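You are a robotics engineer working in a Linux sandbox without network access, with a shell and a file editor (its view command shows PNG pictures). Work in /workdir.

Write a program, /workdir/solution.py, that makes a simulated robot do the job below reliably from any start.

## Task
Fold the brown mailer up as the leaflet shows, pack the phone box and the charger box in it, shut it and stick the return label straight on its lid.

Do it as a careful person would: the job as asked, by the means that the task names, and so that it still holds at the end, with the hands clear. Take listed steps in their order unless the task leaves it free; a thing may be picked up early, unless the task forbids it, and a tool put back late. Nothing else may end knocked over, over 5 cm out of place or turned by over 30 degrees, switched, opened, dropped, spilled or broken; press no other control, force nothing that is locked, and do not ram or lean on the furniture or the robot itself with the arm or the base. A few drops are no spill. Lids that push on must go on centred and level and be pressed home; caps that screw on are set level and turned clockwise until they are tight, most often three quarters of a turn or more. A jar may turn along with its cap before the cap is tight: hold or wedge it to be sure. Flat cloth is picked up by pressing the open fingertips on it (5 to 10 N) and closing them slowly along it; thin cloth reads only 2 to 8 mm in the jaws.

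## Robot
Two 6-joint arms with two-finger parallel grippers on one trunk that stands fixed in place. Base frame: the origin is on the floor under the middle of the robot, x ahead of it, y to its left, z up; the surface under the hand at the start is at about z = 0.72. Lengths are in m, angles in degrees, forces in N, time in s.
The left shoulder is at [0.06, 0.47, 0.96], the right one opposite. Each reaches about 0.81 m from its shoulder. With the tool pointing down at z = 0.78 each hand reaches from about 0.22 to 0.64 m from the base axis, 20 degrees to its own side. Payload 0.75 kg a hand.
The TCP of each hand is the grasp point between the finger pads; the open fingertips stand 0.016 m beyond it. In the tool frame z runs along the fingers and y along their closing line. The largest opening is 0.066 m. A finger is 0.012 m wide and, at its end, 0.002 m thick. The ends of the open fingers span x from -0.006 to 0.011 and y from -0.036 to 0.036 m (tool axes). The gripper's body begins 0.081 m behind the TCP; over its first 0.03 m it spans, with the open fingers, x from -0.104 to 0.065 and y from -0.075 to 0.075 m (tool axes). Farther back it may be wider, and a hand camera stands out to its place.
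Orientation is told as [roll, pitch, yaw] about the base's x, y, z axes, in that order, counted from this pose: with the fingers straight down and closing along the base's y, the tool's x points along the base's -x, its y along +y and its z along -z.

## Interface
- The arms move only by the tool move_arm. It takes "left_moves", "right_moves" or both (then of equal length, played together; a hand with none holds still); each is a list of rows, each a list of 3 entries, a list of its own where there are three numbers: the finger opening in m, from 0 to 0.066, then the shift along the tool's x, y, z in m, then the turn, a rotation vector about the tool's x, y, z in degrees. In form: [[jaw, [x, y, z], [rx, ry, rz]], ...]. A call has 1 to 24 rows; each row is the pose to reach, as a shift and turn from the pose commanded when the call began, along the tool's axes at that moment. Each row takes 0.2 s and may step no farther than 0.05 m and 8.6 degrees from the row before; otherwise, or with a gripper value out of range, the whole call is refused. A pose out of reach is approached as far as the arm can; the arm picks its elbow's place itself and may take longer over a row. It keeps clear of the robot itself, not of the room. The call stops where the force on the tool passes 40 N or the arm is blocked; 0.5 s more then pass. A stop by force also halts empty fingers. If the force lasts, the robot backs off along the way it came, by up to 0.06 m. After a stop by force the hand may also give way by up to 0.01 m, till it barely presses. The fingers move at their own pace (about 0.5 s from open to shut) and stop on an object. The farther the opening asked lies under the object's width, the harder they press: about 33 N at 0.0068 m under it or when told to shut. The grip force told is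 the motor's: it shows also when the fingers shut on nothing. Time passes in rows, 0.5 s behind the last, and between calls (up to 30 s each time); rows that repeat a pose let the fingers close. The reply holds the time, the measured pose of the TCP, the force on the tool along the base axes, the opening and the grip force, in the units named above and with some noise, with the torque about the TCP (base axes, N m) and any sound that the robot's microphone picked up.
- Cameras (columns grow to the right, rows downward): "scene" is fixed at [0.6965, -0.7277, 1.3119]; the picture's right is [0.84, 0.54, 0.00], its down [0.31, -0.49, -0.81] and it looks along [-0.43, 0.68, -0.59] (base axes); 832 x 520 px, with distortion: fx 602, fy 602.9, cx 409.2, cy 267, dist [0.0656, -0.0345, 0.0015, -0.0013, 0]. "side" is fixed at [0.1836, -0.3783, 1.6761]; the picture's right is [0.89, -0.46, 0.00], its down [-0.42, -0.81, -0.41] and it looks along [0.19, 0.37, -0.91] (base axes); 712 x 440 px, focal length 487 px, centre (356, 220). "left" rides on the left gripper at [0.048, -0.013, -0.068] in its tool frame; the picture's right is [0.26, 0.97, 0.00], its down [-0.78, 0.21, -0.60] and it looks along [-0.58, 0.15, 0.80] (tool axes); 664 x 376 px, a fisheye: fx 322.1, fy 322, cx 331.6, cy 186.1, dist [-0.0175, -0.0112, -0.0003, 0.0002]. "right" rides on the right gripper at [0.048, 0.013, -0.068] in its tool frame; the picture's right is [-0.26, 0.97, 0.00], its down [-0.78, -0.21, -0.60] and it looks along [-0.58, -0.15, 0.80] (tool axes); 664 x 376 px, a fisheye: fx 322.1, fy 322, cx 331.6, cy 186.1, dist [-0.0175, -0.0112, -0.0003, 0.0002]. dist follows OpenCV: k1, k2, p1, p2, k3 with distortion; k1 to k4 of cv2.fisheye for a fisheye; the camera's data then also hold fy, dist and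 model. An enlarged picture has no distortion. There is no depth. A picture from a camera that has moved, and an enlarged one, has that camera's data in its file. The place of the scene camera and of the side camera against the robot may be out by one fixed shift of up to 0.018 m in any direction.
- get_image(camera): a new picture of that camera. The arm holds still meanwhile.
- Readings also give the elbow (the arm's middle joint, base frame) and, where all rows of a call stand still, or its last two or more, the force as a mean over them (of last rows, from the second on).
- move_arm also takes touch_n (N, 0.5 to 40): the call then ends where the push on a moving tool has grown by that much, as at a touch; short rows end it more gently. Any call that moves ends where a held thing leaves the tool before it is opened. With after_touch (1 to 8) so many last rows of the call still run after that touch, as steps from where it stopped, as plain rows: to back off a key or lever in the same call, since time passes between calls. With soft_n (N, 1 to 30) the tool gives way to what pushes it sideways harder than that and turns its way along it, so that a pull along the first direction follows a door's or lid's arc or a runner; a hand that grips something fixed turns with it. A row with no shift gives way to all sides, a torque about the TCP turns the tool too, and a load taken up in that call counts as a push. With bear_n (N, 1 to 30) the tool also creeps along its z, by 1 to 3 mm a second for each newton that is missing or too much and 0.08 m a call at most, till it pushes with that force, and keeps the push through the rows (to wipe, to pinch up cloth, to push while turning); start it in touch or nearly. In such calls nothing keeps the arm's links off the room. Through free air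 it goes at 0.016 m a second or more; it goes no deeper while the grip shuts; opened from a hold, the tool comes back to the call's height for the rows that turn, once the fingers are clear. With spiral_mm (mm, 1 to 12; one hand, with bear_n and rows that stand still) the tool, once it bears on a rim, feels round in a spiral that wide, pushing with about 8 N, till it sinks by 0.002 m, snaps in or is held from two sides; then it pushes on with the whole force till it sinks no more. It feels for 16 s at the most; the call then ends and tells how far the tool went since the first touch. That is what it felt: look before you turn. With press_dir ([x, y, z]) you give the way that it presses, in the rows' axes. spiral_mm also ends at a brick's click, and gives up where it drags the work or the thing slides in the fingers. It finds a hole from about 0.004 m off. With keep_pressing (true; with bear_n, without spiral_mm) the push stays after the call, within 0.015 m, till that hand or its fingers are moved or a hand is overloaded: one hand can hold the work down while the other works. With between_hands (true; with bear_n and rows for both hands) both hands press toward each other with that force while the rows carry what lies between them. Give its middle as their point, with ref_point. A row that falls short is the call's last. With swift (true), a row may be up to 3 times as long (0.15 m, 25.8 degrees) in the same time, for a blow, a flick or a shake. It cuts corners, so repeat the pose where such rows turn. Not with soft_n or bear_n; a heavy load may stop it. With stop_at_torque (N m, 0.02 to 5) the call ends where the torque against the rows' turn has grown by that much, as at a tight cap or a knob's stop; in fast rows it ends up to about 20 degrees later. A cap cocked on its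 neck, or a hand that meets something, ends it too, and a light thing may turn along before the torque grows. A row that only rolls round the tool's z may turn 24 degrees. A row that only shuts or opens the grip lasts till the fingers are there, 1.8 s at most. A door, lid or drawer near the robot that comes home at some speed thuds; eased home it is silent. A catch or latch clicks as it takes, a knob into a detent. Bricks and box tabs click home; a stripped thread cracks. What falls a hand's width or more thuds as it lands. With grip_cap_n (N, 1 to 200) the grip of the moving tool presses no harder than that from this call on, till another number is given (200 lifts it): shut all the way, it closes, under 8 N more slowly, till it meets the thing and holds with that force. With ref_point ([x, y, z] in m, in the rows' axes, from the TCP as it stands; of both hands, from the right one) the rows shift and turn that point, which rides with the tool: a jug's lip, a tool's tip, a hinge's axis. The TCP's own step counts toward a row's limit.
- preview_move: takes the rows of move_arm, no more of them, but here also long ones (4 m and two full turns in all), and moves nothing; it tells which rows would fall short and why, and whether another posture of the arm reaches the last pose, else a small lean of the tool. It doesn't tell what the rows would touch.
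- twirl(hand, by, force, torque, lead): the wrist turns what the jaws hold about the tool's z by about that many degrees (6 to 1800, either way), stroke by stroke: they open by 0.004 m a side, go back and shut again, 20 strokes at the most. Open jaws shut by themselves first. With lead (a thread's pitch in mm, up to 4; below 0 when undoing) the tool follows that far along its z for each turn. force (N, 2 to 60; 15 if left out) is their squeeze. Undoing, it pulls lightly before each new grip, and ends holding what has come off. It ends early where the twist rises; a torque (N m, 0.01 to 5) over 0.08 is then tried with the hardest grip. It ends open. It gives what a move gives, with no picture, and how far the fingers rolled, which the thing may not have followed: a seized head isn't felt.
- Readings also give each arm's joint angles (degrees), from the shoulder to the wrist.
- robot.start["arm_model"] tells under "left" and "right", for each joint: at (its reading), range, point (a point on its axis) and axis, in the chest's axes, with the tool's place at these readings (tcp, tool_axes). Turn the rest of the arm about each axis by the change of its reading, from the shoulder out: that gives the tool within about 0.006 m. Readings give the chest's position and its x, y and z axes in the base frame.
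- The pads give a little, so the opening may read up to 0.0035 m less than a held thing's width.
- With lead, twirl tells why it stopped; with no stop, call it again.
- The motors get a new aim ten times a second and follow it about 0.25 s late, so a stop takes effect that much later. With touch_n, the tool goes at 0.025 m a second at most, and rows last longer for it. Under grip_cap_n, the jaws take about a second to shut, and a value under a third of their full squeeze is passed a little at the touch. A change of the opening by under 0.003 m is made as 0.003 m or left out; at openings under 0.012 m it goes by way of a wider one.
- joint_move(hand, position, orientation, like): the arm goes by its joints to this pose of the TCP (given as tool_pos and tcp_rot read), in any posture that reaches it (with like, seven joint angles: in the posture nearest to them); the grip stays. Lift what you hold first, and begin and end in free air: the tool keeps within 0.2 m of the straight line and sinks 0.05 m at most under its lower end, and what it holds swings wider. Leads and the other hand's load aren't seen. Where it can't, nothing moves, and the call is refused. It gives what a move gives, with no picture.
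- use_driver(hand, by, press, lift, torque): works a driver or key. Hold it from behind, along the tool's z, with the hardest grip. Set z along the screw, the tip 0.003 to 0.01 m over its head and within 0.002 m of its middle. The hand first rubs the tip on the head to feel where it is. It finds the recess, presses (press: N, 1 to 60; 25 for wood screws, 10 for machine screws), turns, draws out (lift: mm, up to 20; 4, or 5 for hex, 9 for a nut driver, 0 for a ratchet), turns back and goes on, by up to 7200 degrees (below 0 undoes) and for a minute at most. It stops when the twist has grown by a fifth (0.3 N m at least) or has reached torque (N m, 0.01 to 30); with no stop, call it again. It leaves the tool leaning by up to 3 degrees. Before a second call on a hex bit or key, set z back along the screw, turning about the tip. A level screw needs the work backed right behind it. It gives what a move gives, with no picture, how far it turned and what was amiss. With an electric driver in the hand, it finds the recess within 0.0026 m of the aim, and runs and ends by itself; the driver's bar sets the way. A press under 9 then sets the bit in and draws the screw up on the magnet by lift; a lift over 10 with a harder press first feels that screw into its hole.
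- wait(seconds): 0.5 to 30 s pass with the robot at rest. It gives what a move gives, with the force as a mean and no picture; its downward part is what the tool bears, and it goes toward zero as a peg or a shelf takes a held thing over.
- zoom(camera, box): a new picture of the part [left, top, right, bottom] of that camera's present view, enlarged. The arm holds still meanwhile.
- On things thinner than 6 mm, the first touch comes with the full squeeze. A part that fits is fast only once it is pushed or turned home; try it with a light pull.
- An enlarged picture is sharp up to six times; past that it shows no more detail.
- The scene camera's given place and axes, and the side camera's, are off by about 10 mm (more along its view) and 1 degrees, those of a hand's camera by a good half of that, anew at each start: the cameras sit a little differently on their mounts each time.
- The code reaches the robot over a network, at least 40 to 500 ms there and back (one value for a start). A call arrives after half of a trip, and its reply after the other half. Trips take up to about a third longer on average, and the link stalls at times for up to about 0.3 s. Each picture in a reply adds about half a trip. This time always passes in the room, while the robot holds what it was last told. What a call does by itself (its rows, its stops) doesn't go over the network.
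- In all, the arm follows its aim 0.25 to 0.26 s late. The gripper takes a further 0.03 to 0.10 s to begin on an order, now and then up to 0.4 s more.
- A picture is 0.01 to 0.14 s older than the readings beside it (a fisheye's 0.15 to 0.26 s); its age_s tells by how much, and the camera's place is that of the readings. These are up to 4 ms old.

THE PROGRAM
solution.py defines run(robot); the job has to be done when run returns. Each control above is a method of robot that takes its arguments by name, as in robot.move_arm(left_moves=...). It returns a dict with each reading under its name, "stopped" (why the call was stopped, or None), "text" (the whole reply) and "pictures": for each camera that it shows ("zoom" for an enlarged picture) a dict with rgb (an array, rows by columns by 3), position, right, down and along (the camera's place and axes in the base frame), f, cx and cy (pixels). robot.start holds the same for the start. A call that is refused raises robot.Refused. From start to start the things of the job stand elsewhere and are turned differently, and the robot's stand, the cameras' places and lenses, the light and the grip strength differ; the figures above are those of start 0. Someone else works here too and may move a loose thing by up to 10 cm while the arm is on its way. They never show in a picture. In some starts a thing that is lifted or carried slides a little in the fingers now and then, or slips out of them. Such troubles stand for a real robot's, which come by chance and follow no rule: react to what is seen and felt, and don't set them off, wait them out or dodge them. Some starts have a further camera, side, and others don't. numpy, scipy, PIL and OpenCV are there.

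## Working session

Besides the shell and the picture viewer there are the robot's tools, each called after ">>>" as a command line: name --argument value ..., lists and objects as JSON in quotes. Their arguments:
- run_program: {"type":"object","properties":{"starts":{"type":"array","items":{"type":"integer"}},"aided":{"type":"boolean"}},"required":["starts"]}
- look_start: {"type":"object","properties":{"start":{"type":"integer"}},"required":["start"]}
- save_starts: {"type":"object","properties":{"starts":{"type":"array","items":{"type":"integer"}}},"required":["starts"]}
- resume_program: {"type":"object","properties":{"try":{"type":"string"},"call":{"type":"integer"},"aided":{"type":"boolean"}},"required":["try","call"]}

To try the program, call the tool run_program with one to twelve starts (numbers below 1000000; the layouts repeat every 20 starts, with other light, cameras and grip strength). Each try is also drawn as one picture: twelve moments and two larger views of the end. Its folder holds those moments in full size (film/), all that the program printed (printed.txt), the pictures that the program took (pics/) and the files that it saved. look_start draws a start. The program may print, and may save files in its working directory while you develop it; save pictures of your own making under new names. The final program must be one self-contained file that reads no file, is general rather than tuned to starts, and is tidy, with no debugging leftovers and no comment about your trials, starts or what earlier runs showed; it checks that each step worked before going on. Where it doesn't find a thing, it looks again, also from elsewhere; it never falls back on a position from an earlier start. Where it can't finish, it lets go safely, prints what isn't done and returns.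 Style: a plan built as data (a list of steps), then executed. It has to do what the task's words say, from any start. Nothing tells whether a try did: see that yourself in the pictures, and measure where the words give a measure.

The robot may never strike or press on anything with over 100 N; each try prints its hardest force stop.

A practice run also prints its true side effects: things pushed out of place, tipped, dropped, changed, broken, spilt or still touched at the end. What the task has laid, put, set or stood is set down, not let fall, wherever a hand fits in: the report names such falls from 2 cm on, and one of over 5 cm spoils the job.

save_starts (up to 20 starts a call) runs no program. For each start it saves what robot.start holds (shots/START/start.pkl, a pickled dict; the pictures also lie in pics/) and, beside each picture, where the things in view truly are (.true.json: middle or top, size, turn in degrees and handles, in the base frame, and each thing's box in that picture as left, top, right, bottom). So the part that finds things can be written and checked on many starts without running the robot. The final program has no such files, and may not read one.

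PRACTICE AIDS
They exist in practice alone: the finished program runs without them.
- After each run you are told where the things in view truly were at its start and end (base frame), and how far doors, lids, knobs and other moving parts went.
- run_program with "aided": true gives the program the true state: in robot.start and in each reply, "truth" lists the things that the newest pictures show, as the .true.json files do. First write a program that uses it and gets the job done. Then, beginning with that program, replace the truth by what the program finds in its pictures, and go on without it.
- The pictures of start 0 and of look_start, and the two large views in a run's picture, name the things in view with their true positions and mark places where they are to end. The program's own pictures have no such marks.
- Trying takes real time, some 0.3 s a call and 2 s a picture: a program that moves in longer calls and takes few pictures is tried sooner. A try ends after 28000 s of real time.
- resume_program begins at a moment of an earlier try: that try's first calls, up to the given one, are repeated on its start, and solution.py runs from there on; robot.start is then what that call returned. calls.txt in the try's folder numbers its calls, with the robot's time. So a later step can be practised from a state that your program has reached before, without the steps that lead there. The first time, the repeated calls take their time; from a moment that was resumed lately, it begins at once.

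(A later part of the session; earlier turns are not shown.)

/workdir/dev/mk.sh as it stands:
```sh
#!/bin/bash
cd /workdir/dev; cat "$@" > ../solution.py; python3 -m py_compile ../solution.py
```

```bash
cd /workdir/src; cat mk.sh; cat a_math.py b_arms.py c_model.py
```

```text
#!/bin/bash
# usage: mk.sh "N0=0;RESUME=None;LAST=99;TRIES=2" [extra files]
cd /workdir/src; cfg="$1"; shift; (cat a_math.py b_arms.py c_model.py d_vision.py e_calib.py f_strokes.py g_room.py h_job.py; echo "N0=0;RESUME=None;LAST=99;TRIES=2;$cfg"; cat z_aided.py "$@") > ../solution.py; python3 -m py_compile ../solution.py
"""Fold the brown mailer, pack both boxes in it, shut it and stick the return label on.

The job is a list of steps (PLAN). A step is carried out by strokes, which are lists of hand
moves in the mailer's frame, and is checked with the hand cameras before the next one begins.
Lengths are in metres in the base frame and in millimetres in the mailer's frame, where u runs
from the front wall to the lid, v to the left and z up.
"""
import re
from collections import namedtuple
from itertools import product

import cv2
import numpy as np
from scipy.optimize import least_squares

TABLE = 0.72
SIDES = {'left': 1, 'right': -1}
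UP = np.array([0., 0., 1.])
DOWN = np.diag([-1., 1., -1.])              # the tool pointing down, closing along y
MIRROR = np.diag([1., -1., 1.])
TIP = np.array([0.0025, 0., 0.016])         # the fingertips in the tool frame
norm, rad, deg = np.linalg.norm, np.radians, np.degrees


class Trouble(Exception):
    """Something went wrong that another attempt may mend."""


# ---------------------------------------------------------------- geometry

def unit(v):
    return np.asarray(v, float) / norm(v)


def rot(vector):
    return cv2.Rodrigues(np.asarray(vector, float))[0]


def rotvec(R):
    w = np.array([R[2, 1] - R[1, 2], R[0, 2] - R[2, 0], R[1, 0] - R[0, 1]]) / 2
    s, c = norm(w), (np.trace(R) - 1) / 2
    if s < 1e-6 and c < 0:
        return cv2.Rodrigues(np.ascontiguousarray(R))[0].ravel()
    return w * (np.arctan2(s, c) / s if s > 1e-9 else 1)


def rx(a):
    c, s = np.cos(a), np.sin(a)
    return np.array([[1, 0, 0], [0, c, -s], [0, s, c]])


def ry(a):
    c, s = np.cos(a), np.sin(a)
    return np.array([[c, 0, s], [0, 1, 0], [-s, 0, c]])


def rz(a):
    c, s = np.cos(a), np.sin(a)
    return np.array([[c, -s, 0], [s, c, 0], [0, 0, 1]])


def pose(p, R=np.eye(3)):
    T = np.eye(4)
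    T[:3, :3], T[:3, 3] = R, p
    return T


def inv(T):
    return pose(-T[:3, :3].T @ T[:3, 3], T[:3, :3].T)


def apply(T, points):
    return np.asarray(points) @ T[:3, :3].T + T[:3, 3]


def twist(x):
    return pose(x[:3], rot(x[3:6]))


def blend(A, B, t):
    turn = rotvec(A[:3, :3].T @ B[:3, :3])
    return pose(A[:3, 3] + t * (B[:3, 3] - A[:3, 3]), A[:3, :3] @ rot(t * turn))


def apart(A, B):
    """Distance and angle (degrees) between two poses."""
    return norm(A[:3, 3] - B[:3, 3]), deg(norm(rotvec(A[:3, :3].T @ B[:3, :3])))


def planar(x, y, yaw, z=TABLE):
    return pose([x, y, z], rz(yaw))


def xy_yaw(T):
    return np.array([T[0, 3], T[1, 3], np.arctan2(T[1, 0] - T[0, 1], T[0, 0] + T[1, 1])])


def at_tip(p, R, offset=TIP):
    """The tool pose that puts the fingertips at p."""
    return pose(np.asarray(p) - R @ offset, R)


def lean(u=0, v=0, spin=0):
    """A hand leaning toward +v, then toward +u. At spin 0 it closes along v, camera toward -u."""
    return ry(rad(u)) @ rx(-rad(v)) @ rz(rad(spin)) @ DOWN


def tool(wrist, closing):
    """A hand whose wrist lies in one direction and whose fingers close along the other."""
    z = -unit(wrist)
    y = unit(closing - z * (z @ closing))
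    return np.c_[np.cross(y, z), y, z]


# ---------------------------------------------------------------- arm kinematics

LIMITS = rad([[-175, 175], [-104, 70], [2, 178], [-175, 175], [-105, 126], [-175, 175]])
UPPER_ARM, FOREARM, WRIST = np.array([0.0596, 0, 0.3]), 0.3, 0.1997
STIFFNESS = np.array([60., 245., 220., 12., 37., 12.])      # N m per radian
FRICTION = rad([0.25, 0.67, 0.45, 0.15, 0.12, 0.3])         # how far each joint trails its aim


def shoulder(side):
    return np.array([0.06, 0.47 * side, 0.96])


def links(side, q):
    """The tool pose, and a point and the axis of each joint."""
    S, R1 = shoulder(side), rz(-side * q[0])
    R2 = R1 @ ry(q[1])
    R3 = R2 @ ry(q[2])
    R4 = R3 @ rz(-side * q[3])
    R = R4 @ ry(q[4]) @ rz(-side * q[5])
    elbow = S + R2 @ UPPER_ARM
    wrist = elbow + R3[:, 2] * FOREARM
    axes = [-side * UP, R1[:, 1], R1[:, 1], -side * R3[:, 2], R4[:, 1], -side * R[:, 2]]
    points = [S, S, elbow, wrist, wrist, wrist]
    return pose(wrist + R[:, 2] * WRIST, R), np.array(points), np.array(axes)


def fk(side, q):
    return links(side, q)[0]


def jacobian(side, q, offset):
    T, points, axes = links(side, q)
    return np.cross(axes, apply(T, offset) - points).T


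def gravity(side, q):
    """The torque of the arm's weight on each joint."""
    T, P, A = links(side, q)
    centres = np.array([(P[1] + P[2]) / 2, (P[2] + P[4]) / 2, apply(T, [0, 0, -0.11])])
    mass = np.array([[1, 1, 1]] * 2 + [[0, 1, 1]] + [[0, 0, 1]] * 3) * [0.8, 0.9, 0.9]
    arm = centres[None] - P[:, None]
    return -9.81 * (mass * (arm[..., 1] * A[:, :1] - arm[..., 0] * A[:, 1:2])).sum(1)


def sag(side, q):
    return rad([0, 0.14, 0.14, 0, 0.1, 0]) * gravity(side, q)


def postures(side, T):
    """Joint angles for a pose, with the wrist bent the usual way and flipped."""
    d = T[:3, 3] - T[:3, 2] * WRIST - shoulder(side)
    azimuth, upper = np.arctan2(d[1], d[0]), norm(UPPER_ARM)
    crook = np.arctan2(UPPER_ARM[0], UPPER_ARM[2])
    bend = np.arccos(np.clip((d @ d - upper ** 2 - FOREARM ** 2) / (2 * upper * FOREARM), -1, 1))
    lift = (np.arctan2(np.hypot(d[0], d[1]), d[2]) - crook
            - np.arctan2(FOREARM * np.sin(bend), upper + FOREARM * np.cos(bend)))
    M = (rz(azimuth) @ ry(lift + bend + crook)).T @ T[:3, :3]
    return [np.array([-side * azimuth, lift, bend + crook,
                      -side * np.arctan2(s * M[1, 2], s * M[0, 2]),
                      s * np.arccos(np.clip(M[2, 2], -1, 1)),
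                      -side * np.arctan2(s * M[2, 1], -s * M[2, 0])]) for s in (1, -1)]


def ik(side, T, near):
    """The joint angles for a pose that lie nearest to the given ones."""
    both = postures(side, T)
    for q in both:
        q[[3, 5]] += 2 * np.pi * np.round((near - q)[[3, 5]] / (2 * np.pi))
    return min(both, key=lambda q: norm(q - near))


def leeway(q):
    """Degrees left before a joint's limit, the stretched elbow or the straight wrist."""
    gaps = deg(np.minimum(q - LIMITS[:, 0], LIMITS[:, 1] - q)) + [0, 0, 0, 7, 0, 5]
    return min(gaps.min(), deg(q[2]) - 22, deg(abs(q[4])) - 5)


# ---------------------------------------------------------------- cameras

def camera_pose(camera):
    u, _, v = np.linalg.svd(np.array([camera['right'], camera['down'], camera['along']]).T)
    return pose(camera['position'], u @ v)


def project(camera, T, points):
    """Pixels of base-frame points, with the camera at pose T."""
    d, k = (np.asarray(points) - T[:3, 3]) @ T[:3, :3], camera.get('dist')
    if camera.get('model') == 'fisheye':
        r = np.hypot(d[..., 0], d[..., 1]) + 1e-12
        t = np.minimum(np.arctan2(r, d[..., 2]), 1.6)
        gain = t * np.polyval([*k[3::-1], 1], t * t) / r
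        x, y = d[..., 0] * gain, d[..., 1] * gain
    else:
        x, y = (d[..., i] / np.maximum(d[..., 2], 1e-4) for i in (0, 1))
        if k is not None:
            r2 = np.minimum(x * x + y * y, 1.5)
            gain = np.polyval([k[4], k[1], k[0], 1], r2)
            x, y = (x * gain + 2 * k[2] * x * y + k[3] * (r2 + 2 * x * x),
                    y * gain + k[2] * (r2 + 2 * y * y) + 2 * k[3] * x * y)
    return np.stack([x * camera['f'] + camera['cx'], y * camera.get('fy', camera['f']) + camera['cy']], -1)


def sample(image, pixels):
    x, y = (np.float32(pixels[..., i]) for i in (0, 1))
    return cv2.remap(image, x, y, cv2.INTER_LINEAR, borderMode=cv2.BORDER_REPLICATE)


# ---------------------------------------------------------------- driving the arms

Aim = namedtuple('Aim', 'pose jaw push')
Row = namedtuple('Row', 'command aim q')


class Arm:
    """One arm: its readings, its calibration and what it was last told."""

    def __init__(self, name):
        self.name, self.side = name, SIDES[name]
        self.calibration = np.zeros(21)     # camera mount, joint offsets, give under weight, shoulder mount
        self.trailing, self.trim, self.contact = np.zeros(6), np.zeros(6), TIP
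        self.read = self.q = self.width = self.grip = self.row = None

    def update(self, reply):
        roll, pitch, yaw = rad(reply[self.name + '_tcp_rot'])
        self.read = pose(reply[self.name + '_tool_pos'], rz(yaw) @ ry(pitch) @ rx(roll) @ DOWN)
        self.q = rad(reply[self.name + '_joint angles'])[[0, 1, 3, 4, 5, 6]]
        self.width, self.grip = reply[self.name + '_gripper_width'], reply[self.name + '_grasp_force']

    def error(self, q, calibration=None):
        """What takes a pose as read to the true pose."""
        c = self.calibration if calibration is None else calibration
        offsets, mount = c[6:12].copy(), pose(shoulder(self.side))
        offsets[[1, 2, 4]] += c[12:15] * gravity(self.side, q)[[1, 2, 4]]
        return mount @ twist(c[15:]) @ inv(mount) @ fk(self.side, q + offsets) @ inv(fk(self.side, q))

    def pose(self):
        return self.error(self.q) @ self.read

    def stay(self, jaw):
        """Take the present pose as the commanded one."""
        self.row = Row(self.read, Aim(self.pose(), jaw, np.zeros(3)), self.q)

    def solve(self, T, near):
        """Joint angles for a true pose. At a limit of the wrist, the fingertips still get there."""
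        q = ik(self.side, T, near)
        for _ in range(2):
            target = inv(self.error(q)) @ T
            q = ik(self.side, target, q)
        allowed = np.clip(q, LIMITS[:, 0] + 0.02, LIMITS[:, 1] - 0.02)
        if np.abs(allowed - q)[3:].max() > rad(15) or q[1] > LIMITS[1, 1] + rad(6) or q[2] < rad(12):
            raise Trouble(f'a pose is out of the {self.name} arm\'s reach')
        if (allowed != q)[3:].any():
            q[3:] = allowed[3:]
            for _ in range(3):
                miss = apply(target, self.contact) - apply(fk(self.side, q), self.contact)
                q[:3] += np.linalg.solve(jacobian(self.side, q, self.contact)[:, :3], miss)
        return q

    def plan(self, aim, before):
        """The row for an aim, allowing for the joints' sag, friction and give."""
        q = self.solve(aim.pose, before)
        self.trailing = np.clip(self.trailing + (q - before) / rad(0.15), -1, 1)
        give = jacobian(self.side, q, self.contact).T @ aim.push / STIFFNESS
        return Row(fk(self.side, q - sag(self.side, q) + FRICTION * self.trailing + self.trim + give), aim, q)


def between(a, b, t):
    return Aim(blend(a.pose, b.pose, t), a.jaw + t * (b.jaw - a.jaw), a.push + t * (b.push - a.push))


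class Driver:
    """Moves the arms through true poses."""

    def __init__(self, robot):
        self.robot, self.sounds = robot, []
        self.arms = {side: Arm(name) for name, side in SIDES.items()}
        self.take(robot.wait(seconds=0.5))
        for arm in self.arms.values():
            arm.stay(arm.width)

    def take(self, reply):
        for arm in self.arms.values():
            arm.update(reply)
        if reply.get('heard'):
            self.sounds.append(str(reply['heard']))
        return reply

    def move(self, ways, step=30, turn=7, hold=0, **options):
        """Lead each arm through its list of aims, by at most step mm and turn degrees a row."""
        rows = {arm: [arm.row] for arm in ways}
        for aims in zip(*ways.values()):
            legs = [(arm, rows[arm][-1].aim, aim) for arm, aim in zip(ways, aims)]
            count = int(np.ceil(max(max(*np.divide(apart(a.pose, b.pose), (step / 1e3, turn)),
                                        norm(b.push - a.push) / 4, 1) for _, a, b in legs) - 1e-6))
            for arm, a, b in legs:
                for t in np.arange(1, count + 1) / count:
                    rows[arm].append(arm.plan(between(a, b, t), rows[arm][-1].q))
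        queue = list(zip(*rows.values()))[1:]
        queue += queue[-1:] * hold
        while queue:
            queue = self.send(list(ways), queue, options)

    def send(self, arms, queue, options):
        """Play one call's worth of rows and return those that are left."""
        i, last = 0, [arm.row for arm in arms]
        while i < min(len(queue), 24):
            if any(max(np.divide(apart(a.command, b.command), (0.049, 8.4))) > 1 for a, b in zip(last, queue[i])):
                queue.insert(i, [b._replace(command=blend(a.command, b.command, 0.5)) for a, b in zip(last, queue[i])])
            else:
                i, last = i + 1, queue[i]
        moves = {}
        for k, arm in enumerate(arms):
            steps = [(rows[k].aim.jaw, inv(arm.row.command) @ rows[k].command) for rows in queue[:i]]
            moves[arm.name + '_moves'] = [[float(np.clip(jaw, 0, 0.066)), T[:3, 3].tolist(),
                                           deg(rotvec(T[:3, :3])).tolist()] for jaw, T in steps]
        reply = self.take(self.robot.move_arm(**moves, **options))
        stopped = str(reply['stopped'] or '')
        if stopped:
            i = min(i, int(next(iter(re.findall(r'row (\d+)', stopped)), i)))
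        for arm, row in zip(arms, queue[i - 1]):
            arm.row = row
            if f'{arm.name} hand out of reach' in reply['text']:
                arm.stay(row.aim.jaw)
        if not stopped:
            return queue[i:]
        pressing = [(arm, arm.row) for arm in self.arms.values() if arm not in arms and arm.row.aim.push.any()]
        self.halt(stopped)
        for arm, row in pressing:
            self.send([arm], [[row]], {})
        return queue[i - 1:]

    def halt(self, reason):
        """After a stop both arms stand where they are. Only a grip that slid off is harmless."""
        for arm in self.arms.values():
            arm.stay(arm.row.aim.jaw)
        if 'held thing' not in reason:
            raise Trouble(reason)

    @staticmethod
    def attempt(action, *arguments, **options):
        """Tell whether an action ran to its end."""
        try:
            action(*arguments, **options)
        except Trouble:
            return False
        return True

    def settle(self, arms):
        """Trim the commands until the fingertips are where they are meant to be."""
        for _ in range(3):
            off = [a for a in arms if norm(apply(a.pose(), TIP) - apply(a.row.aim.pose, TIP)) > 0.0012]
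            if not off:
                return
            for arm in off:
                miss = arm.row.q - ik(arm.side, arm.read, arm.q)
                large, onward = np.abs(miss) > rad(0.06), np.sign(miss) * arm.trailing > 0.5
                arm.trim = arm.trim + np.clip(miss * np.where(onward, 0.9, 0.4), -0.015, 0.015) * large
                arm.trailing = np.where(large, np.sign(miss), arm.trailing)
            self.move({arm: [arm.row.aim] for arm in off}, hold=1)

    def swing(self, arm, aim, flip=False):
        """Go to an aim by the joints, with the wrist bent the usual way or flipped."""
        arm.trim = np.zeros(6)
        if abs(aim.jaw - arm.row.aim.jaw) > 0.002:
            self.move({arm: [arm.row.aim._replace(jaw=aim.jaw)]})
        if self.by_joints(arm, aim, flip):
            return
        aside = pose([0, 0.08 * arm.side, 0.07])
        self.move({arm: [arm.row.aim._replace(pose=aside @ arm.row.aim.pose)]})
        if not self.by_joints(arm, aim._replace(pose=aside @ aim.pose), flip):
            raise Trouble(f'the {arm.name} arm finds no way to a pose')
        self.move({arm: [aim]})

    def by_joints(self, arm, aim, flip):
        row = arm.plan(aim, postures(arm.side, aim.pose)[flip])
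        trailing, M = np.sign(row.q - arm.q), row.command[:3, :3] @ DOWN
        angles = [np.arctan2(M[2, 1], M[2, 2]), -np.arcsin(M[2, 0]), np.arctan2(M[1, 0], M[0, 0])]
        try:
            reply = self.take(self.robot.joint_move(
                hand=arm.name, position=row.command[:3, 3].tolist(), orientation=deg(angles).tolist(),
                like=np.insert(deg(row.q), 2, 0).tolist()))
        except self.robot.Refused:
            return False
        arm.row, arm.trailing = row, trailing
        if reply['stopped']:
            self.halt(reply['stopped'])
        return not reply['stopped']

    def wait(self, seconds):
        self.take(self.robot.wait(seconds=seconds))

    def photo(self, arm):
        """A picture of this hand's camera."""
        return View(self.robot.get_image(camera=arm.name)['pictures'][arm.name], arm)

    # The verbs of a stroke.

    def perform(self, stroke, side, frame):
        for who, verb, ways, options in stroke:
            getattr(self, 'do_' + verb)([self.arms[w * side] for w in who], frame, *ways, **options)

    @staticmethod
    def aim(arm, frame, way):
        arm.contact = way.offset(arm.side)
        push = frame[:3, :3] @ np.multiply(way.push, (1, arm.side, 1))
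        return Aim(frame @ way.pose(arm.side), way.grip / 1e3, push)

    def do_go(self, arms, frame, *ways, **options):
        self.move({arm: [self.aim(arm, frame, way) for way in ways] for arm in arms}, **options)

    def do_turn(self, arms, frame, way, flip):
        for arm in arms:
            self.swing(arm, self.aim(arm, frame, way), flip)

    def do_settle(self, arms, _):
        self.settle(arms)

    def do_relax(self, arms, _):
        for arm in arms:
            arm.trim = np.zeros(6)

    def do_dwell(self, _, __, seconds):
        self.wait(seconds)

    def do_feel(self, arms, _, least, most):
        for arm in arms:
            if not least <= arm.width * 1e3 <= most:
                raise Trouble(f'the {arm.name} hand does not hold what it should')

    def do_rock(self, arms, frame, *ways, width):
        """Work a wall between the fingers until it is no thicker than width."""
        for _ in range(3):
            if arms[0].width * 1e3 > width:
                for way in ways:
                    self.do_go(arms, frame, way, turn=3, hold=2)

    def do_pinch(self, arms, frame, first, *ways):
        self.do_go(arms, frame, first.but(grip=first.jaw - 5, push=first.push), hold=3, grip_cap_n=7)
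        extra = np.clip(arms[0].width * 1e3 - first.jaw, -5, 5)
        ways = [way.but(jaw=way.jaw + extra, grip=way.jaw + extra - 5, push=way.push) for way in ways]
        self.do_go(arms, frame, *ways, turn=8, hold=1)
        self.do_go(arms, frame, ways[-1].but((0, 0, 2)), hold=1)


# ---------------------------------------------------------------- the mailer

CARD = 2.8
Panel = namedtuple('Panel', 'parent hinge axis outline')


def cut_blank():
    """The panels of the flat blank, each after its parent."""
    def whole(half):
        return half + [(u, -v) for u, v in half[::-1]]

    notch = [(-104.2, 1), (-105.5, 5.5), (-109.2, 9.3), (-114.7, 11.2)]
    tuck = [(225.1, 82.5), (255.5, 82.5), (264.2, 80.9), (271.3, 76), (276.1, 69.1), (277.9, 61)]
    ear = [(59.6, 94.9), (112.9, 94.9), (111, 121.9), (97.1, 146.5), (63.7, 146.5), (59.6, 142.7)]
    wing = [(117.8, 87.2), (218.6, 87.2), (200.7, 136.7), (164.2, 136.7), (153, 130.4),
            (138.5, 120.4), (128.1, 110.5), (122, 102.3), (118.6, 94.6)]
    outer = [(56.5, 98.2), (57.8, 104), (57.8, 157.3)]
    top = [(53.6, 157.3), (53.4, 164.1)]
    inner = [(53.4, 164.1), (50.5, 220.2), (41, 220.2), (38.2, 222.9), (20.7, 222.9), (18.2, 220.2)]
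    outer, top, inner = (p + [(-u, v) for u, v in p[::-1]] for p in (outer, top, inner))
    panels = {'base': (None, (0, 0), (0, 0), whole([(-56.5, 98.2), (56.5, 98.2)])),
              'front': ('base', (-56.5, 0), (0, 1), whole(notch + [(-114.7, 94.9), (-56.5, 94.9)])),
              'back': ('base', (56.5, 0), (0, -1), whole([(56.5, 94.9), (115.3, 94.9)])),
              'lid': ('back', (115.3, 0), (0, -1), whole([(115.3, 87.2), (225.1, 87.2)])),
              'tuck': ('lid', (225.1, 0), (0, -1), whole(tuck))}
    for tag, side in (('L', 1), ('R', -1)):
        for name, parent, hinge, outline in (
                ('front_ear', 'front', 94.9, [(-u, v) for u, v in ear]),
                ('back_ear', 'back', 94.9, ear), ('wing', 'lid', 87.2, wing),
                ('outer', 'base', 98.2, outer), ('top', 'outer' + tag, 157.3, top),
                ('inner', 'top' + tag, 164.1, inner)):
            panels[name + tag] = (parent, (0, side * hinge), (side, 0), np.multiply(outline, (1, side)))
    return {name: Panel(parent, np.r_[hinge, 0.], np.r_[axis, 0.], np.array(outline, float))
            for name, (parent, hinge, axis, outline) in panels.items()}


PANELS = cut_blank()
SLOTS = [np.array([(17.6, 89.2), (41.4, 89.2), (41.4, 93.7), (17.6, 93.7)]) * (a, b)
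         for a in (1, -1) for b in (1, -1)]


def fold(angles):
    """For each panel, the pose that takes the flat blank's mid-plane to the mailer's frame."""
    frames = {'base': pose([0, 0, CARD / 2])}
    for name, panel in PANELS.items():
        if panel.parent:
            R = rot(panel.axis * rad(angles.get(name, 0.)))
            frames[name] = frames[panel.parent] @ pose(panel.hinge - R @ panel.hinge, R)
    return frames


def along(outline, step):
    """Points along a closed outline, and the outward normal at each."""
    points, normals = [], []
    turning = np.sign(cv2.contourArea(np.float32(outline), oriented=True))
    for a, b in zip(outline, np.roll(outline, -1, 0)):
        count = max(1, round(norm(b - a) / step))
        points += [a + (b - a) * (i + 0.5) / count for i in range(count)]
        normals += [turning * unit(b - a)[::-1] * (1, -1)] * count
    return tuple(np.c_[p, np.zeros(len(p))] for p in (points, normals))
```

```bash
cd /workdir/src; cat d_vision.py e_calib.py f_strokes.py
```

```text
# ---------------------------------------------------------------- seeing

class View:
    """A picture, and the joint angles of the arm that took it."""

    def __init__(self, camera, arm=None):
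        self.camera, self.arm, self.q = camera, arm, arm and arm.q
        self.as_read = camera_pose(camera)

    def pose(self, calibration=None):
        if self.arm is None:
            return self.as_read
        c = self.arm.calibration if calibration is None else calibration
        return self.arm.error(self.q, c) @ self.as_read @ twist(c[:6])


GRID=0.004; GX=np.arange(0.0,0.8,GRID); GY=np.arange(-0.6,0.6,GRID)
def overhead(view,z=TABLE,gx=GX,gy=GY):
    c=view.camera; P=np.stack(np.broadcast_arrays(gx[:,None],gy[None,:],z),-1); u=project(c,view.pose(),P); H,W=c['rgb'].shape[:2]
    ok=(u[...,0]>2)&(u[...,0]<W-3)&(u[...,1]>2)&(u[...,1]<H-3)
    return sample(c['rgb'],u).astype(np.float32),ok
def find_blank(views):
    E=0
    for view in views:
        im,ok=overhead(view); v=im.mean(2); ch=(im[...,0]-im[...,2])/(im[...,0]+im[...,2]+20)
        lit=ok&(v>0.55*np.percentile(v[ok],75)); E=E+np.where(ok&(ch>0.13)&(v>40),1.,np.where(lit&(ch<0.1),-1.,0))
    E=np.float32(np.clip(E,-1,1)); E=cv2.copyMakeBorder(E,80,80,80,80,cv2.BORDER_CONSTANT,value=0); best=(-1e9,)
    for a in range(-60,61,3):
        m=np.zeros((161,161),np.uint8)
        for p in PANELS.values(): cv2.fillPoly(m,[np.int32((np.array(p[3])/1e3@rz(rad(a))[:2,:2].T/GRID+80)[:,::-1].round())],1)
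        t=np.float32(2.*m-cv2.dilate(m,np.ones((13,13),np.uint8))); sc=cv2.matchTemplate(E,t,cv2.TM_CCORR)/np.abs(t).sum()
        i,j=np.unravel_index(np.argmax(sc),sc.shape)
        if sc[i,j]>best[0]: best=(sc[i,j],GX[i],GY[j],a)
    return planar(best[1],best[2],rad(best[3]))
def flat_edges(step=0.004):
    polys=[np.float32(p[3])/1e3 for p in PANELS.values()]; out=[]; SL=[p/1e3 for p in SLOTS]
    ins=lambda q:any(cv2.pointPolygonTest(p,(float(q[0]),float(q[1])),False)>=0 for p in polys) and not any(cv2.pointPolygonTest(np.float32(p),(float(q[0]),float(q[1])),False)>0 for p in SL)
    for p in polys+SL:
        for a,b in zip(p,np.roll(p,-1,0)):
            L=np.linalg.norm(b-a); k=int(round(L/step)); t=(b-a)/L
            for i in range(k):
                q=a+(b-a)*(i+.5)/k
                for n in(np.array([t[1],-t[0]]),np.array([-t[1],t[0]])):
                    if ins(q-n*0.001) and not ins(q+n*0.001) and not ins(q+n*0.0035): out.append(np.r_[q,CARD/1e3,n,0])
    return np.array(out)
FLAT=flat_edges()
def fit_flat(c,B,T0,sig=(0.02,0.1),radii=(40,25,15,8,5,3,3)):
    im=c['rgb'].astype(np.float32); br=cv2.GaussianBlur(im[...,0]-im[...,2],(0,0),0.8); gr=cv2.GaussianBlur(im.mean(2),(0,0),1.); H,W=br.shape
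    P=apply(B,FLAT[:,:3]); N=FLAT[:,3:]@B[:3,:3].T; x=np.zeros(6)
    for rr in radii:
        T=T0@twist(x); u=project(c,T,P); t=project(c,T,P+np.cross(N,[0,0,1])*1e-3)-u; n=np.c_[t[:,1],-t[:,0]]; n/=np.linalg.norm(n,axis=1)[:,None]
        n*=np.sign(((project(c,T,P+N*1e-3)-u)*n).sum(1))[:,None]
        s=np.arange(-rr-1,rr+1.01,0.5); pr=sample(br,u[:,None]+s[None,:,None]*n[:,None]); g=pr[:,:-2]-pr[:,2:]
        k=np.clip(np.argmax(g*(1-0.3*np.abs(s[1:-1])/rr),1),1,g.shape[1]-2); i=np.arange(len(k))
        d=s[1:-1][k]+0.25*np.clip((g[i,k+1]-g[i,k-1])/np.maximum(2*g[i,k]-g[i,k+1]-g[i,k-1],1e-3),-1,1); e=u+d[:,None]*n
        gi=sample(gr,e[:,None]-3*n[:,None])[:,0]; go=sample(gr,e[:,None]+np.array([2,3,4,6.])[None,:,None]*n[:,None]).max(1)
        ok=(g[i,k]>5)&(go>0.55*gi)&(e[:,0]>4)&(e[:,0]<W-5)&(e[:,1]>4)&(e[:,1]<H-5)&(sample(br,e[:,None]-3*n[:,None])[:,0]>20)
        if ok.sum()<10: return None,0,0
        f=lambda x:np.r_[((project(c,T0@twist(x),P[ok])-e[ok])*n[ok]).sum(1),x[:3]/sig[0],x[3:]/sig[1]]
        x=least_squares(f,x,loss='cauchy',f_scale=max(0.5,rr/5),max_nfev=10,x_scale=[.01]*3+[.05]*3).x
    r=f(x)[:-6]; return T0@twist(x),int((abs(r)<1).sum()),float(np.median(abs(r)))
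# ---------------------------------------------------------------- calibration on the flat blank

EXPECTED_ERROR = np.r_[[0.006] * 3, [0.012] * 6, 0.02, 0.02, 0.04, [0.002] * 3, [0.0015] * 3, [0.002] * 3]
# Fingertips, the azimuth that the hand points toward, its tilt and its roll.
SURVEY = (((0.34, 0.25, 0.89), -90, 0, 0), ((0.29, 0.05, 0.90), 0, 0, 0), ((0.33, 0.10, 0.85), -20, -12, -40),
          ((0.40, 0.13, 0.85), -70, 15, -70), ((0.33, 0.17, 0.85), -90, 0, 0), ((0.33, 0.08, 0.82), -90, 25, 25),
          ((0.32, 0.06, 0.83), -50, 30, 150), ((0.30, 0.06, 0.82), -30, 25, 20))


def survey_poses(side, y):
    for (x, out, z), azimuth, tilt, roll in SURVEY:
        R = rz(rad(azimuth * side)) @ ry(-rad(tilt)) @ DOWN @ rz(rad(roll * side))
        yield at_tip([x, out * side + y * (0.5 if y * side < 0 else 1), z], R)


def calibrate(arms, sightings, box):
    """Fit both arms' errors and the blank's pose to (view, camera pose on the blank) pairs.

    Returns the blank's pose and the miss (m) that is left for each view.
    """
    def unpack(x):
        return pose(box[:3, 3] + x[:3], rz(x[3]) @ box[:3, :3]), {1: x[4:25], -1: x[25:]}

    def misses(x):
        at, calibration = unpack(x)
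        errors = [inv(at @ seen) @ view.pose(calibration[view.arm.side]) for view, seen in sightings]
        return np.array([np.r_[apply(E, UP / 10) - UP / 10, 0.15 * rotvec(E[:3, :3])] for E in errors])

    scale = np.r_[[0.003] * 4, EXPECTED_ERROR, EXPECTED_ERROR]
    x = least_squares(lambda x: np.r_[misses(x).ravel() / 0.0004, x[2] / 0.003, x[4:] / scale[4:]],
                      np.r_[np.zeros(4), arms[1].calibration, arms[-1].calibration],
                      loss='soft_l1', f_scale=2.5, x_scale=scale, max_nfev=15).x
    at, calibration = unpack(x)
    for side, arm in arms.items():
        arm.calibration = calibration[side]
    return at, np.abs(misses(x)).max(1)


# ---------------------------------------------------------------- strokes

class Way:
    """A waypoint of the left hand in the mailer's frame; the right hand takes its mirror image.

    The tip of one finger (1 or -1; 0 for the middle between them) lies at p when the fingers
    are jaw apart. grip is the opening asked for, push the force that the tip is to exert, and
    skew a shift for the right hand alone.
    """

    def __init__(self, p, R, jaw=0, finger=0, grip=None, push=(0, 0, 0), skew=0):
        self.p, self.R, self.jaw, self.finger = np.array(p, float), R, jaw, finger
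        self.grip, self.push, self.skew = jaw if grip is None else grip, push, skew

    def but(self, shift=(0, 0, 0), back=0, jaw=None, **changes):
        way = Way(self.p + shift - back * self.R[:, 2], self.R, self.jaw, self.finger, self.grip, skew=self.skew)
        if jaw is not None:
            way.jaw = way.grip = jaw
        vars(way).update(changes)
        return way

    def offset(self, side):
        return TIP + [0, side * self.finger * (self.jaw / 2 + 1) / 1e3, 0]

    def pose(self, side):
        M, p = (MIRROR, self.p + self.skew) if side < 0 else (np.eye(3), self.p)
        return at_tip(M @ p / 1e3, M @ self.R @ M, self.offset(side))


Move = namedtuple('Move', 'who verb ways options')
OWN, OTHER, BOTH = (1,), (-1,), (1, -1)
LOOKOUT = Way((0, 250, 170), lean(0, 0, 270), 66)
HOLD_FLAT = {'front': Way((35, 25, 2.8), lean(0, 25, 90), 50), 'back': Way((0, 207, 2.8), lean(0, 9, 90), 50)}
HOLD_BASE = Way((-12, 25, 3.2), lean(-4, 22, 200))
HOLD_WALL = Way((-15, 95.5, 61.5), lean(0, 36))


def move(verb, *ways, who=OWN, **options):
    return [Move(who, verb, ways, options)]


def perch(way):
    """Where a hand turns to a waypoint's orientation, clear of everything."""
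    return Way((-15, 195, 145), way.R, way.grip)


def reach(*ways, who=OWN, flip=False):
    return (move('turn', perch(ways[0]), who=who, flip=flip)
            + move('go', *ways, who=who, step=25, hold=1) + move('settle', who=who))


def leave(*ways, who=OWN):
    return move('go', *ways, perch(ways[-1]), who=who, step=30) + move('relax', who=who)


def press(way, force, who=OWN):
    return (reach(way.but((0, 10, 95)), way.but((0, 0, 7)), who=who)
            + move('go', way, way.but(push=(0, 0, -force)), who=who, step=4, hold=1))


def release(way, who=OWN):
    return move('go', way, way.but((0, 0, 12)), who=who, step=10) + leave(way.but((0, 10, 95)), who=who)


def held(stroke, hold, force):
    """A stroke during which the other hand holds the mailer down."""
    return stroke[:1] + press(hold, force, OTHER) + stroke[1:] + release(hold, OTHER)


def tow_holds(angles):
    """Ways to set a fingertip of each hand on the mailer for towing, the best one first."""
    def point(tag, flat):
        if angles['top' + tag] > 60:
            return np.array([-15, 95.5, 61.5])
        return np.array([-10, flat if angles['outer' + tag] < 10 else 55, 3.])

    if angles['lid'] > 45:
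        return [Way((-15, 70, 61), lean(0, 16))]
    if angles['back'] < 20:
        return [Way((u, 65, 3), lean(0, 16)) for u in (90, 25, 150)]
    return [Way(point('L', left), lean(-4, slope, 270), skew=point('R', right) - point('L', left))
            for left, right, slope in ((125, 125, 16), (125, 55, 16), (110, 110, 24), (55, 125, 16))]


def on_panel(name, point, **angles):
    """A point of the flat blank, and its panel's axes, with the mailer folded to these angles."""
    frame = fold(angles)[name]
    return apply(frame, point), frame[:3, :3]


def pinch_stroke(u, edge, top=30, spin=0):
    """One fingertip bears on the card while the other takes a flap by its edge and raises it."""
    finger = 1 if spin else -1
    ways = [Way((u, edge - 62, CARD), lean(0, -a, spin), 61 - 5 * (a / 50) ** 2, finger, push=(0, 0, -9))
            for a in (-2.4, 0, 3, 7, 12, 18, 24, 30, 36) if a <= top]
    end = ways[-1].but(jaw=66)
    return (press(ways[0].but(jaw=66), 9) + move('pinch', *ways)
            + move('go', end.but((0, 0, 12)), step=5, grip_cap_n=200) + leave(end.but((0, 15, 90))))


# The wall's angle, its ear's bend, and how far the hand is turned toward the wall's top.
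WALL_KEYS = {'front': ((45, 36, 26), (70, 20, 42), (90, 0, 47), (105, -7, 47), (120, -13, 47),
                       (135, -18, 47), (152, -26, 47), (164, -33, 47)),
             'back': ((45, 26, 24), (70, 12, 30), (90, 0, 30), (105, -5, 30), (120, -12, 30),
                      (135, -19, 30), (152, -28, 30))}


def ear_grip(wall, angle, bend, turn):
    sign = 1 if wall == 'back' else -1
    wrist = np.array([sign * np.sin(rad(turn)), np.cos(rad(turn)), 0])
    p, R = on_panel(wall + '_earL', np.array([sign * 86, 120, -2.4]) - 6 * wrist,
                    **{wall: angle, wall + '_earL': bend})
    return Way(p, R @ tool(wrist, -UP), 3, 1, grip=0, push=(0, 0, min(0, 90 - angle) / 15))


def take_flat_wall(wall, turn):
    """Slide a finger under a wall's raised ear, grip the ear and start the wall upward."""
    grip = ear_grip(wall, 0, 46, turn)
    out = unit(-grip.R[:, 2] * [1, 1, 0])
    under = [Way(grip.p * [1, 1, 0] + out * d + UP * z, grip.R, 66, 1) for d, z in ((43, 4.5), (35, 2.5), (5, 4))]
    rising = ear_grip(wall, 20, 44 if wall == 'front' else 39, turn + (WALL_KEYS[wall][0][2] - turn) / 3)
    return (reach(under[0].but((0, 0, 60)), under[0], flip=wall == 'back') + move('go', *under[1:], step=8)
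            + move('go', grip.but(grip=3), step=5) + move('go', grip, hold=3) + move('feel', least=0.5, most=6),
            move('go', rising, *[ear_grip(wall, *key) for key in WALL_KEYS[wall][:2]], step=8, turn=5))


def take_standing_wall(wall, angle, bend):
    """Grip the ear of a wall that is part of the way up."""
    grip = ear_grip(wall, angle, bend, WALL_KEYS[wall][1][2])
    open_ = grip.but(jaw=36, finger=0)
    return (reach(open_.but(back=50), open_, flip=wall == 'back') + move('go', grip, hold=4)
            + move('feel', least=0.5, most=6), [])


def wall_stroke(wall, take, rise):
    """Take a wall by its ear, bend it well past upright and let the crease set."""
    over = [ear_grip(wall, *key) for key in WALL_KEYS[wall][2:]]
    free = over[0].but(jaw=30, finger=0)
    return held(take + rise + move('go', *over, step=8, turn=5, hold=2) + move('dwell', seconds=30)
                + move('go', *over[-2::-1], step=8, turn=6) + move('go', free, hold=2) + leave(free.but(back=50)),
                HOLD_FLAT[wall], 12)


# The sweeping fingertip (u, v, z) and the opening, on the way in and on the way out.
EAR_KEYS = {'back': (((60, 131, 26, 8), (41, 127, 29, 22), (28, 116, 33, 38), (22, 100, 37, 47), (23, 86, 33, 47),
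                      (30, 74, 26, 35), (40, 66, 22, 24), (47, 65, 21, 16)),
                     ((43, 65, 21, 16), (37, 66, 22, 21), (27, 74, 24, 29), (21, 84, 26, 32), (21, 94, 28, 46))),
            'front': (((62, 131, 22, 8), (41, 127, 26, 22), (28, 116, 31, 38), (22, 100, 36, 48), (23, 86, 33, 48),
                       (30, 74, 26, 33), (41, 67, 22, 18), (48, 65, 22, 11)),
                      ((41, 65, 22, 11), (34, 67, 22, 18), (26, 74, 24, 26), (21, 84, 26, 31), (21, 94, 28, 46)))}


def ear_stroke(wall, angle, bend):
    """One finger sweeps an ear round and squeezes it to its wall; the other backs the wall."""
    sign = 1 if wall == 'back' else -1
    corner = on_panel(wall + '_earL', (sign * 100, 146.5, 0), **{wall: angle, wall + '_earL': min(bend, 0)})[0]

    def way(u, v, z, jaw, slant=0.):
        wrist = (slant - 0.24, 0.8, 0.55) if wall == 'back' else (slant, 0.7, 0.7)
        return Way((sign * u, v, z), tool(wrist, np.array([1., 0, 0])), jaw, -sign)

    inward, outward = EAR_KEYS[wall]
    first = way(max(abs(corner[0]), 58) + 23, 134, 28, 4, 0.16)
    return (reach(first.but(back=50), first, flip=True)
            + move('go', way(*inward[0], 0.07), *[way(*key) for key in inward[1:]], step=10, hold=2)
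            + move('go', *[way(*key) for key in outward], step=12) + leave(way(*outward[-1]).but(back=70)))


# The rolling fingertip (v, z), the hand's lean, the opening, and the force outward and downward.
ROLL_KEYS = {'over': ((172, 64, 42, 54, 0, 0), (145, 60, 42, 54, 0, 0), (117, 73, 42, 54, 0, 0), (89, 74, 38, 54, 0, 2)),
             'crease': ((81, 66, 30, 50, 0, 6), (80, 56, 22, 44, 0, 9)),
             'down': ((73, 54, 20, 42, 0, 4), (67, 46, 15, 38, 0, 4), (67, 34, 10, 32, 0, 5), (71, 23, 3, 30, 1, 2),
                      (80, 21, -2, 26, 3, -4))}


def side_stroke():
    """Lift a side from underneath, roll its inner wall over, and squeeze and draw it into the slots."""
    u, R = -28, lean(8, 45, 180)
    under = [Way((u, v, z), R, 50, -1) for v, z in ((232, 4.5), (226, 2.5), (206, 4))]
    lift = [Way((u, 98 + r * np.cos(rad(a)), r * np.sin(rad(a))), R, 50, -1)
            for a, r in ((15, 105), (35, 103), (55, 102), (75, 100), (95, 97), (112, 92), (122, 88))]
    over, crease, down = ([Way((u, v, z), lean(9, slope, 180), jaw, 1, push=(0, out, -force))
                           for v, z, slope, jaw, out, force in keys] for keys in ROLL_KEYS.values())

    def squeeze(slope, z, force, grip=0):
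        return Way((u, 90, z), lean(9, slope, 180), 8.4, 1, grip=grip, push=(0, 0, -force))

    free = Way((u, 78, 19), lean(9, 0, 180), 36, 1)
    return (reach(under[0].but((0, 0, 60)), under[0], flip=True) + move('go', *under[1:], step=5)
            + move('go', *lift, step=15, hold=1) + move('go', *lift[-2:2:-1], step=20)
            + move('go', lift[3].but(back=50), over[0].but(back=10), over[0], hold=1) + move('go', *over[1:], step=10)
            + move('go', *crease, step=5, hold=1) + move('dwell', seconds=10)
            + move('go', *down, step=6, hold=1) + move('go', squeeze(1, 23, -4), step=4, hold=3)
            + move('rock', squeeze(-2, 24, -2, 24), squeeze(-2, 25, -3), squeeze(7, 25, -3), squeeze(1, 24, -2), width=9.6)
            + move('go', squeeze(-2, 18, 9), hold=3, grip_cap_n=10) + move('go', squeeze(-2, 18, 9, 12), hold=2)
            + move('go', free, step=4, hold=2, grip_cap_n=200)
            + leave(free.but((0, 0, 75)), free.but((0, 40, 100), R=R)))


def seat_stroke(force=25):
    """Press on a rolled wall so that its tabs click home."""
    way = Way((-24, 89.5, 62), lean(-6, 3, 270))
    return press(way, force) + move('dwell', seconds=1) + release(way)


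def pick_stroke(R):
    """Grip a box that lies on the table, in a frame under its middle."""
    way = Way((0, 0, 4 + 33 * abs(R[2, 1])), R, 66)
    return (move('go', way.but((0, 0, 30)), step=20, hold=1) + move('settle') + move('go', way, step=8, hold=1)
            + move('settle') + move('go', way.but(grip=0), hold=4))


def put_stroke(way):
    """Set the box in the hand down inside the mailer."""
    beside, above = (way.but(p=np.array(p, float)) for p in ((-30, 215, 110), (-20, 0, 110)))
    opening = way.jaw + 6
    free = way.but(jaw=opening)
    holding = move('feel', least=way.jaw - 6, most=way.jaw + 4)
    return (move('turn', beside, flip=False) + holding + move('go', above, way.but(back=65), step=15, hold=1)
            + move('settle') + holding + move('go', way.but(back=6), step=8, hold=1) + move('settle')
            + move('go', way, step=3, hold=1) + move('go', free, hold=3) + move('go', free.but(back=60), step=10)
            + move('go', above.but(jaw=opening), beside.but(jaw=opening), step=30) + move('relax'))


# For each box: where it is put, gripped across its width or, turned by a quarter, across its length.
PUTS = {'phone': [Way((8, 0, 10), lean(-12, 0, 270), 58, grip=0)],
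        'charger': [Way((-3, 0, 25), lean(-5, 0, 270), 40, grip=0), Way((2, 0, 26), lean(-9, 0, 270), 56, grip=0)]}


def wing_grip(lid, wing, jaw=3, grip=0):
    p, R = on_panel('wingL', (195.3, 115.2, 0), back=88, lid=lid, wingL=wing)
    return Way(p, R @ tool((np.cos(rad(8)), np.sin(rad(8)), 0), -UP), jaw, grip=grip)


def on_lid(lid, R, r=92, v=20):
    return Way(on_panel('lid', (115.3 + r, v, -2.5), back=91, lid=lid)[0], R)


def wing_stroke():
    """Fold both wings in, and lower the lid until the side walls hold them."""
    open_, off = wing_grip(0, 0, 50, 50), wing_grip(48, 93, 16, 16)
    lid = [on_lid(a, lean(8, 28, 270)) for a in (48, 58, 68, 78, 88)]

    def let_go(who):
        return (move('go', off, who=who, hold=2) + move('go', off.but(back=25), who=who, step=10)
                + move('go', off.but((0, 25, 50), back=25), who=who, step=20) + move('relax', who=who))

    return (move('turn', open_.but((0, 25, 0), back=90), who=BOTH, flip=False)
            + move('go', open_.but(back=30), open_, who=BOTH, step=15, hold=1) + move('settle', who=BOTH)
            + move('go', wing_grip(0, 0), who=BOTH, hold=5) + move('feel', who=BOTH, least=0.5, most=6)
            + move('go', *[wing_grip(0, a) for a in range(16, 97, 16)], who=BOTH, step=8, turn=6, hold=1)
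            + move('go', *[wing_grip(a, 96) for a in range(8, 49, 8)], who=BOTH, step=8, turn=4, hold=2)
            + let_go(OWN) + move('go', lid[0].but((5, 90, 60)), lid[0].but((15, 0, 15)), step=20, hold=1)
            + move('go', lid[0], step=6, hold=1) + let_go(OTHER) + move('go', off.but((0, 110, 60), back=25), who=OTHER)
            + press(HOLD_WALL, 15, OTHER) + move('go', *lid[1:], lid[-1].but(push=(0, 0, -4)), step=6, hold=2)
            + move('dwell', seconds=5) + move('go', lid[3], lid[1], step=8) + leave(lid[1].but((0, 10, 60)))
            + release(HOLD_WALL, OTHER))


def tuck_grip(lid, tuck, jaw=3, grip=0):
    p, R = on_panel('tuck', (253.1, 72, 0), back=91, lid=lid, tuck=tuck)
    return Way(p, R @ tool((0, 1, 0), UP), jaw, grip=grip)


def crease_stroke(lid=65, tuck=0, dwell=8):
    """Take the tuck flap from the side and bend it past square."""
    open_, free = tuck_grip(lid, tuck, 44, 44), tuck_grip(44, 62, 14, 14)
    keys = [key for key in ((54, 22), (44, 45), (37, 68), (34, 90), (34, 110)) if key[1] > tuck + 10]
    return (reach(open_.but((0, 0, 25), back=70), open_.but(back=30), open_, flip=True)
            + move('go', tuck_grip(lid, tuck), hold=5) + move('feel', least=0.5, most=6)
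            + move('go', *[tuck_grip(*key) for key in keys], step=6, turn=5, hold=1) + move('dwell', seconds=dwell)
            + move('go', tuck_grip(40, 80), tuck_grip(44, 62), step=6, turn=5) + move('go', free, hold=3)
            + move('go', free.but(back=25), step=8) + leave(free.but((0, 0, 25), back=70)))


def corner_grip(lid, tuck, jaw, s, inward, down, v=-42):
    """One fingertip on the tuck flap, s from its crease, and the other on the lid."""
    p = on_panel('tuck', (225.1 + s, v, -2.5), back=91, lid=lid, tuck=tuck)[0]
    hinge = on_lid(lid, DOWN, 0, v).p
    d = unit(on_lid(lid, DOWN, 50, v).p - hinge)
    foot = (p - hinge) @ d
    q = hinge + d * (foot - np.sqrt(jaw ** 2 - norm(p - hinge) ** 2 + foot ** 2))
    return Way(p, lean(-deg(np.arctan2(q[2] - p[2], q[0] - p[0])), 24, 270), jaw, -1, push=(inward, 0, -down))


def tuck_stroke():
    """Squeeze the tuck flap under the lid and steer its edge in behind the front wall."""
    ways = [corner_grip(*key) for key in (
        (46, 58, 66, 40, 0, 0), (50, 76, 66, 42, 0.5, 0), (52, 92, 62, 42, 1, 0), (53, 108, 56, 40, 1.5, 0),
        (53, 122, 50, 38, 2, 0), (59, 119, 48, 33, 1.5, 1), (65, 114, 48, 28, 1, 2), (70, 108, 50, 24, 1, 4),
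        (76, 101, 52, 19, 0, 5))]
    free = ways[-1].but((-8, 0, 3), jaw=66)
    return (reach(ways[0].but((0, 60, 50)), ways[0].but((0, 0, 15)))
            + move('go', *ways[:5], step=5, turn=4, hold=2) + move('settle')
            + move('go', *ways[5:], step=4, turn=3, hold=2) + move('relax')
            + move('go', free, step=5, hold=1) + leave(free.but((0, 0, 55)), free.but((0, 80, 65))))


def shut_stroke(force=15):
    """Press the lid down."""
    ways = [on_lid(a, lean(0, 14, 270), v=0) for a in (66, 70, 80, 89)]
    return (reach(ways[0].but((0, 20, 55)), ways[0].but((0, 0, 15))) + move('go', *ways[1:], step=5, hold=1)
            + move('go', ways[-1].but(push=(0, 0, -force)), hold=3) + release(ways[-1]))


def label_grip(p, turn, slope, jaw):
    """The label's near end, at p, between fingers that lie one above the other.

    The hand is turned from the label's axis by turn, and then holds it nearer to that side.
    """
    R = ry(rad(slope)) @ rx(rad(max(0, turn - 60) / 3)) @ tool((-np.cos(rad(turn)), np.sin(rad(turn)), 0), -UP)
    return Way(np.add(p, (0, turn / 4.5, 0)), R, jaw)


def aside(way, distance):
    """A waypoint drawn back, on the level, from the label."""
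    return way.but(-distance * unit(way.R[:, 2] * [1, 1, 0]))


def peel_stroke(turn, slope, flip):
    """Take the label by the end that overhangs the feeder, in a frame under the label's middle."""
    way = label_grip((-31, 0, 74), turn, slope, 28)
    before = aside(way, 26).but((0, 0, 4))
    return (move('turn', before.but((0, 0, 80)), flip=flip) + move('go', before, step=15, hold=1) + move('settle')
            + move('go', way, step=8, hold=1) + move('settle') + move('go', way.but(jaw=0), hold=5)
            + move('go', way.but((0, 0, 25), jaw=0), step=5) + move('go', way.but((0, 0, 95), jaw=0), step=15))


def stick_stroke(turn, flip, v=22):
    """Lay the label on the lid, far end first; the other hand pins it while the fingers slide out."""
    ways = [label_grip((u, v, 61 + max(z, turn / 4.5)), turn, slope, 0) for u, z, slope in (
        (-15, 75, 38), (-15, 50, 38), (-19, 40, 37), (-24, 28, 35), (-28, 16, 33), (-30, 10, 32))]
    pin, free = Way((22, -v, 61), lean(12, 25, 270)), ways[-1].but(jaw=10)
    return (move('turn', ways[0].but((0, 0, 25)), flip=flip) + move('go', *ways[:2], step=12, hold=1) + move('settle')
            + move('go', *ways[2:], step=4, hold=1) + press(pin, 9, OTHER) + move('go', free, hold=4)
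            + move('go', aside(free, 24), step=3, hold=1) + move('go', aside(free, 28).but((0, 0, 70)), step=15)
            + release(pin, OTHER))


def smooth_stroke(v=22):
    """Dab the label down all over with both fingertips."""
    dabs = [Way((0, v + across, 61), lean(0, 15, 270), jaw) for jaw, across in ((18, 15), (18, -15), (58, -15), (58, 15))]
    stroke = reach(dabs[0].but((0, 0, 60)), dabs[0].but((0, 0, 8)))
    for dab in dabs:
        stroke += move('go', dab.but((0, 0, 8)), dab, dab.but(push=(0, 0, -10)), step=6, hold=2)
        stroke += move('go', dab, dab.but((0, 0, 10)), step=8)
    return stroke + leave(dabs[-1].but((0, 0, 70)))
```

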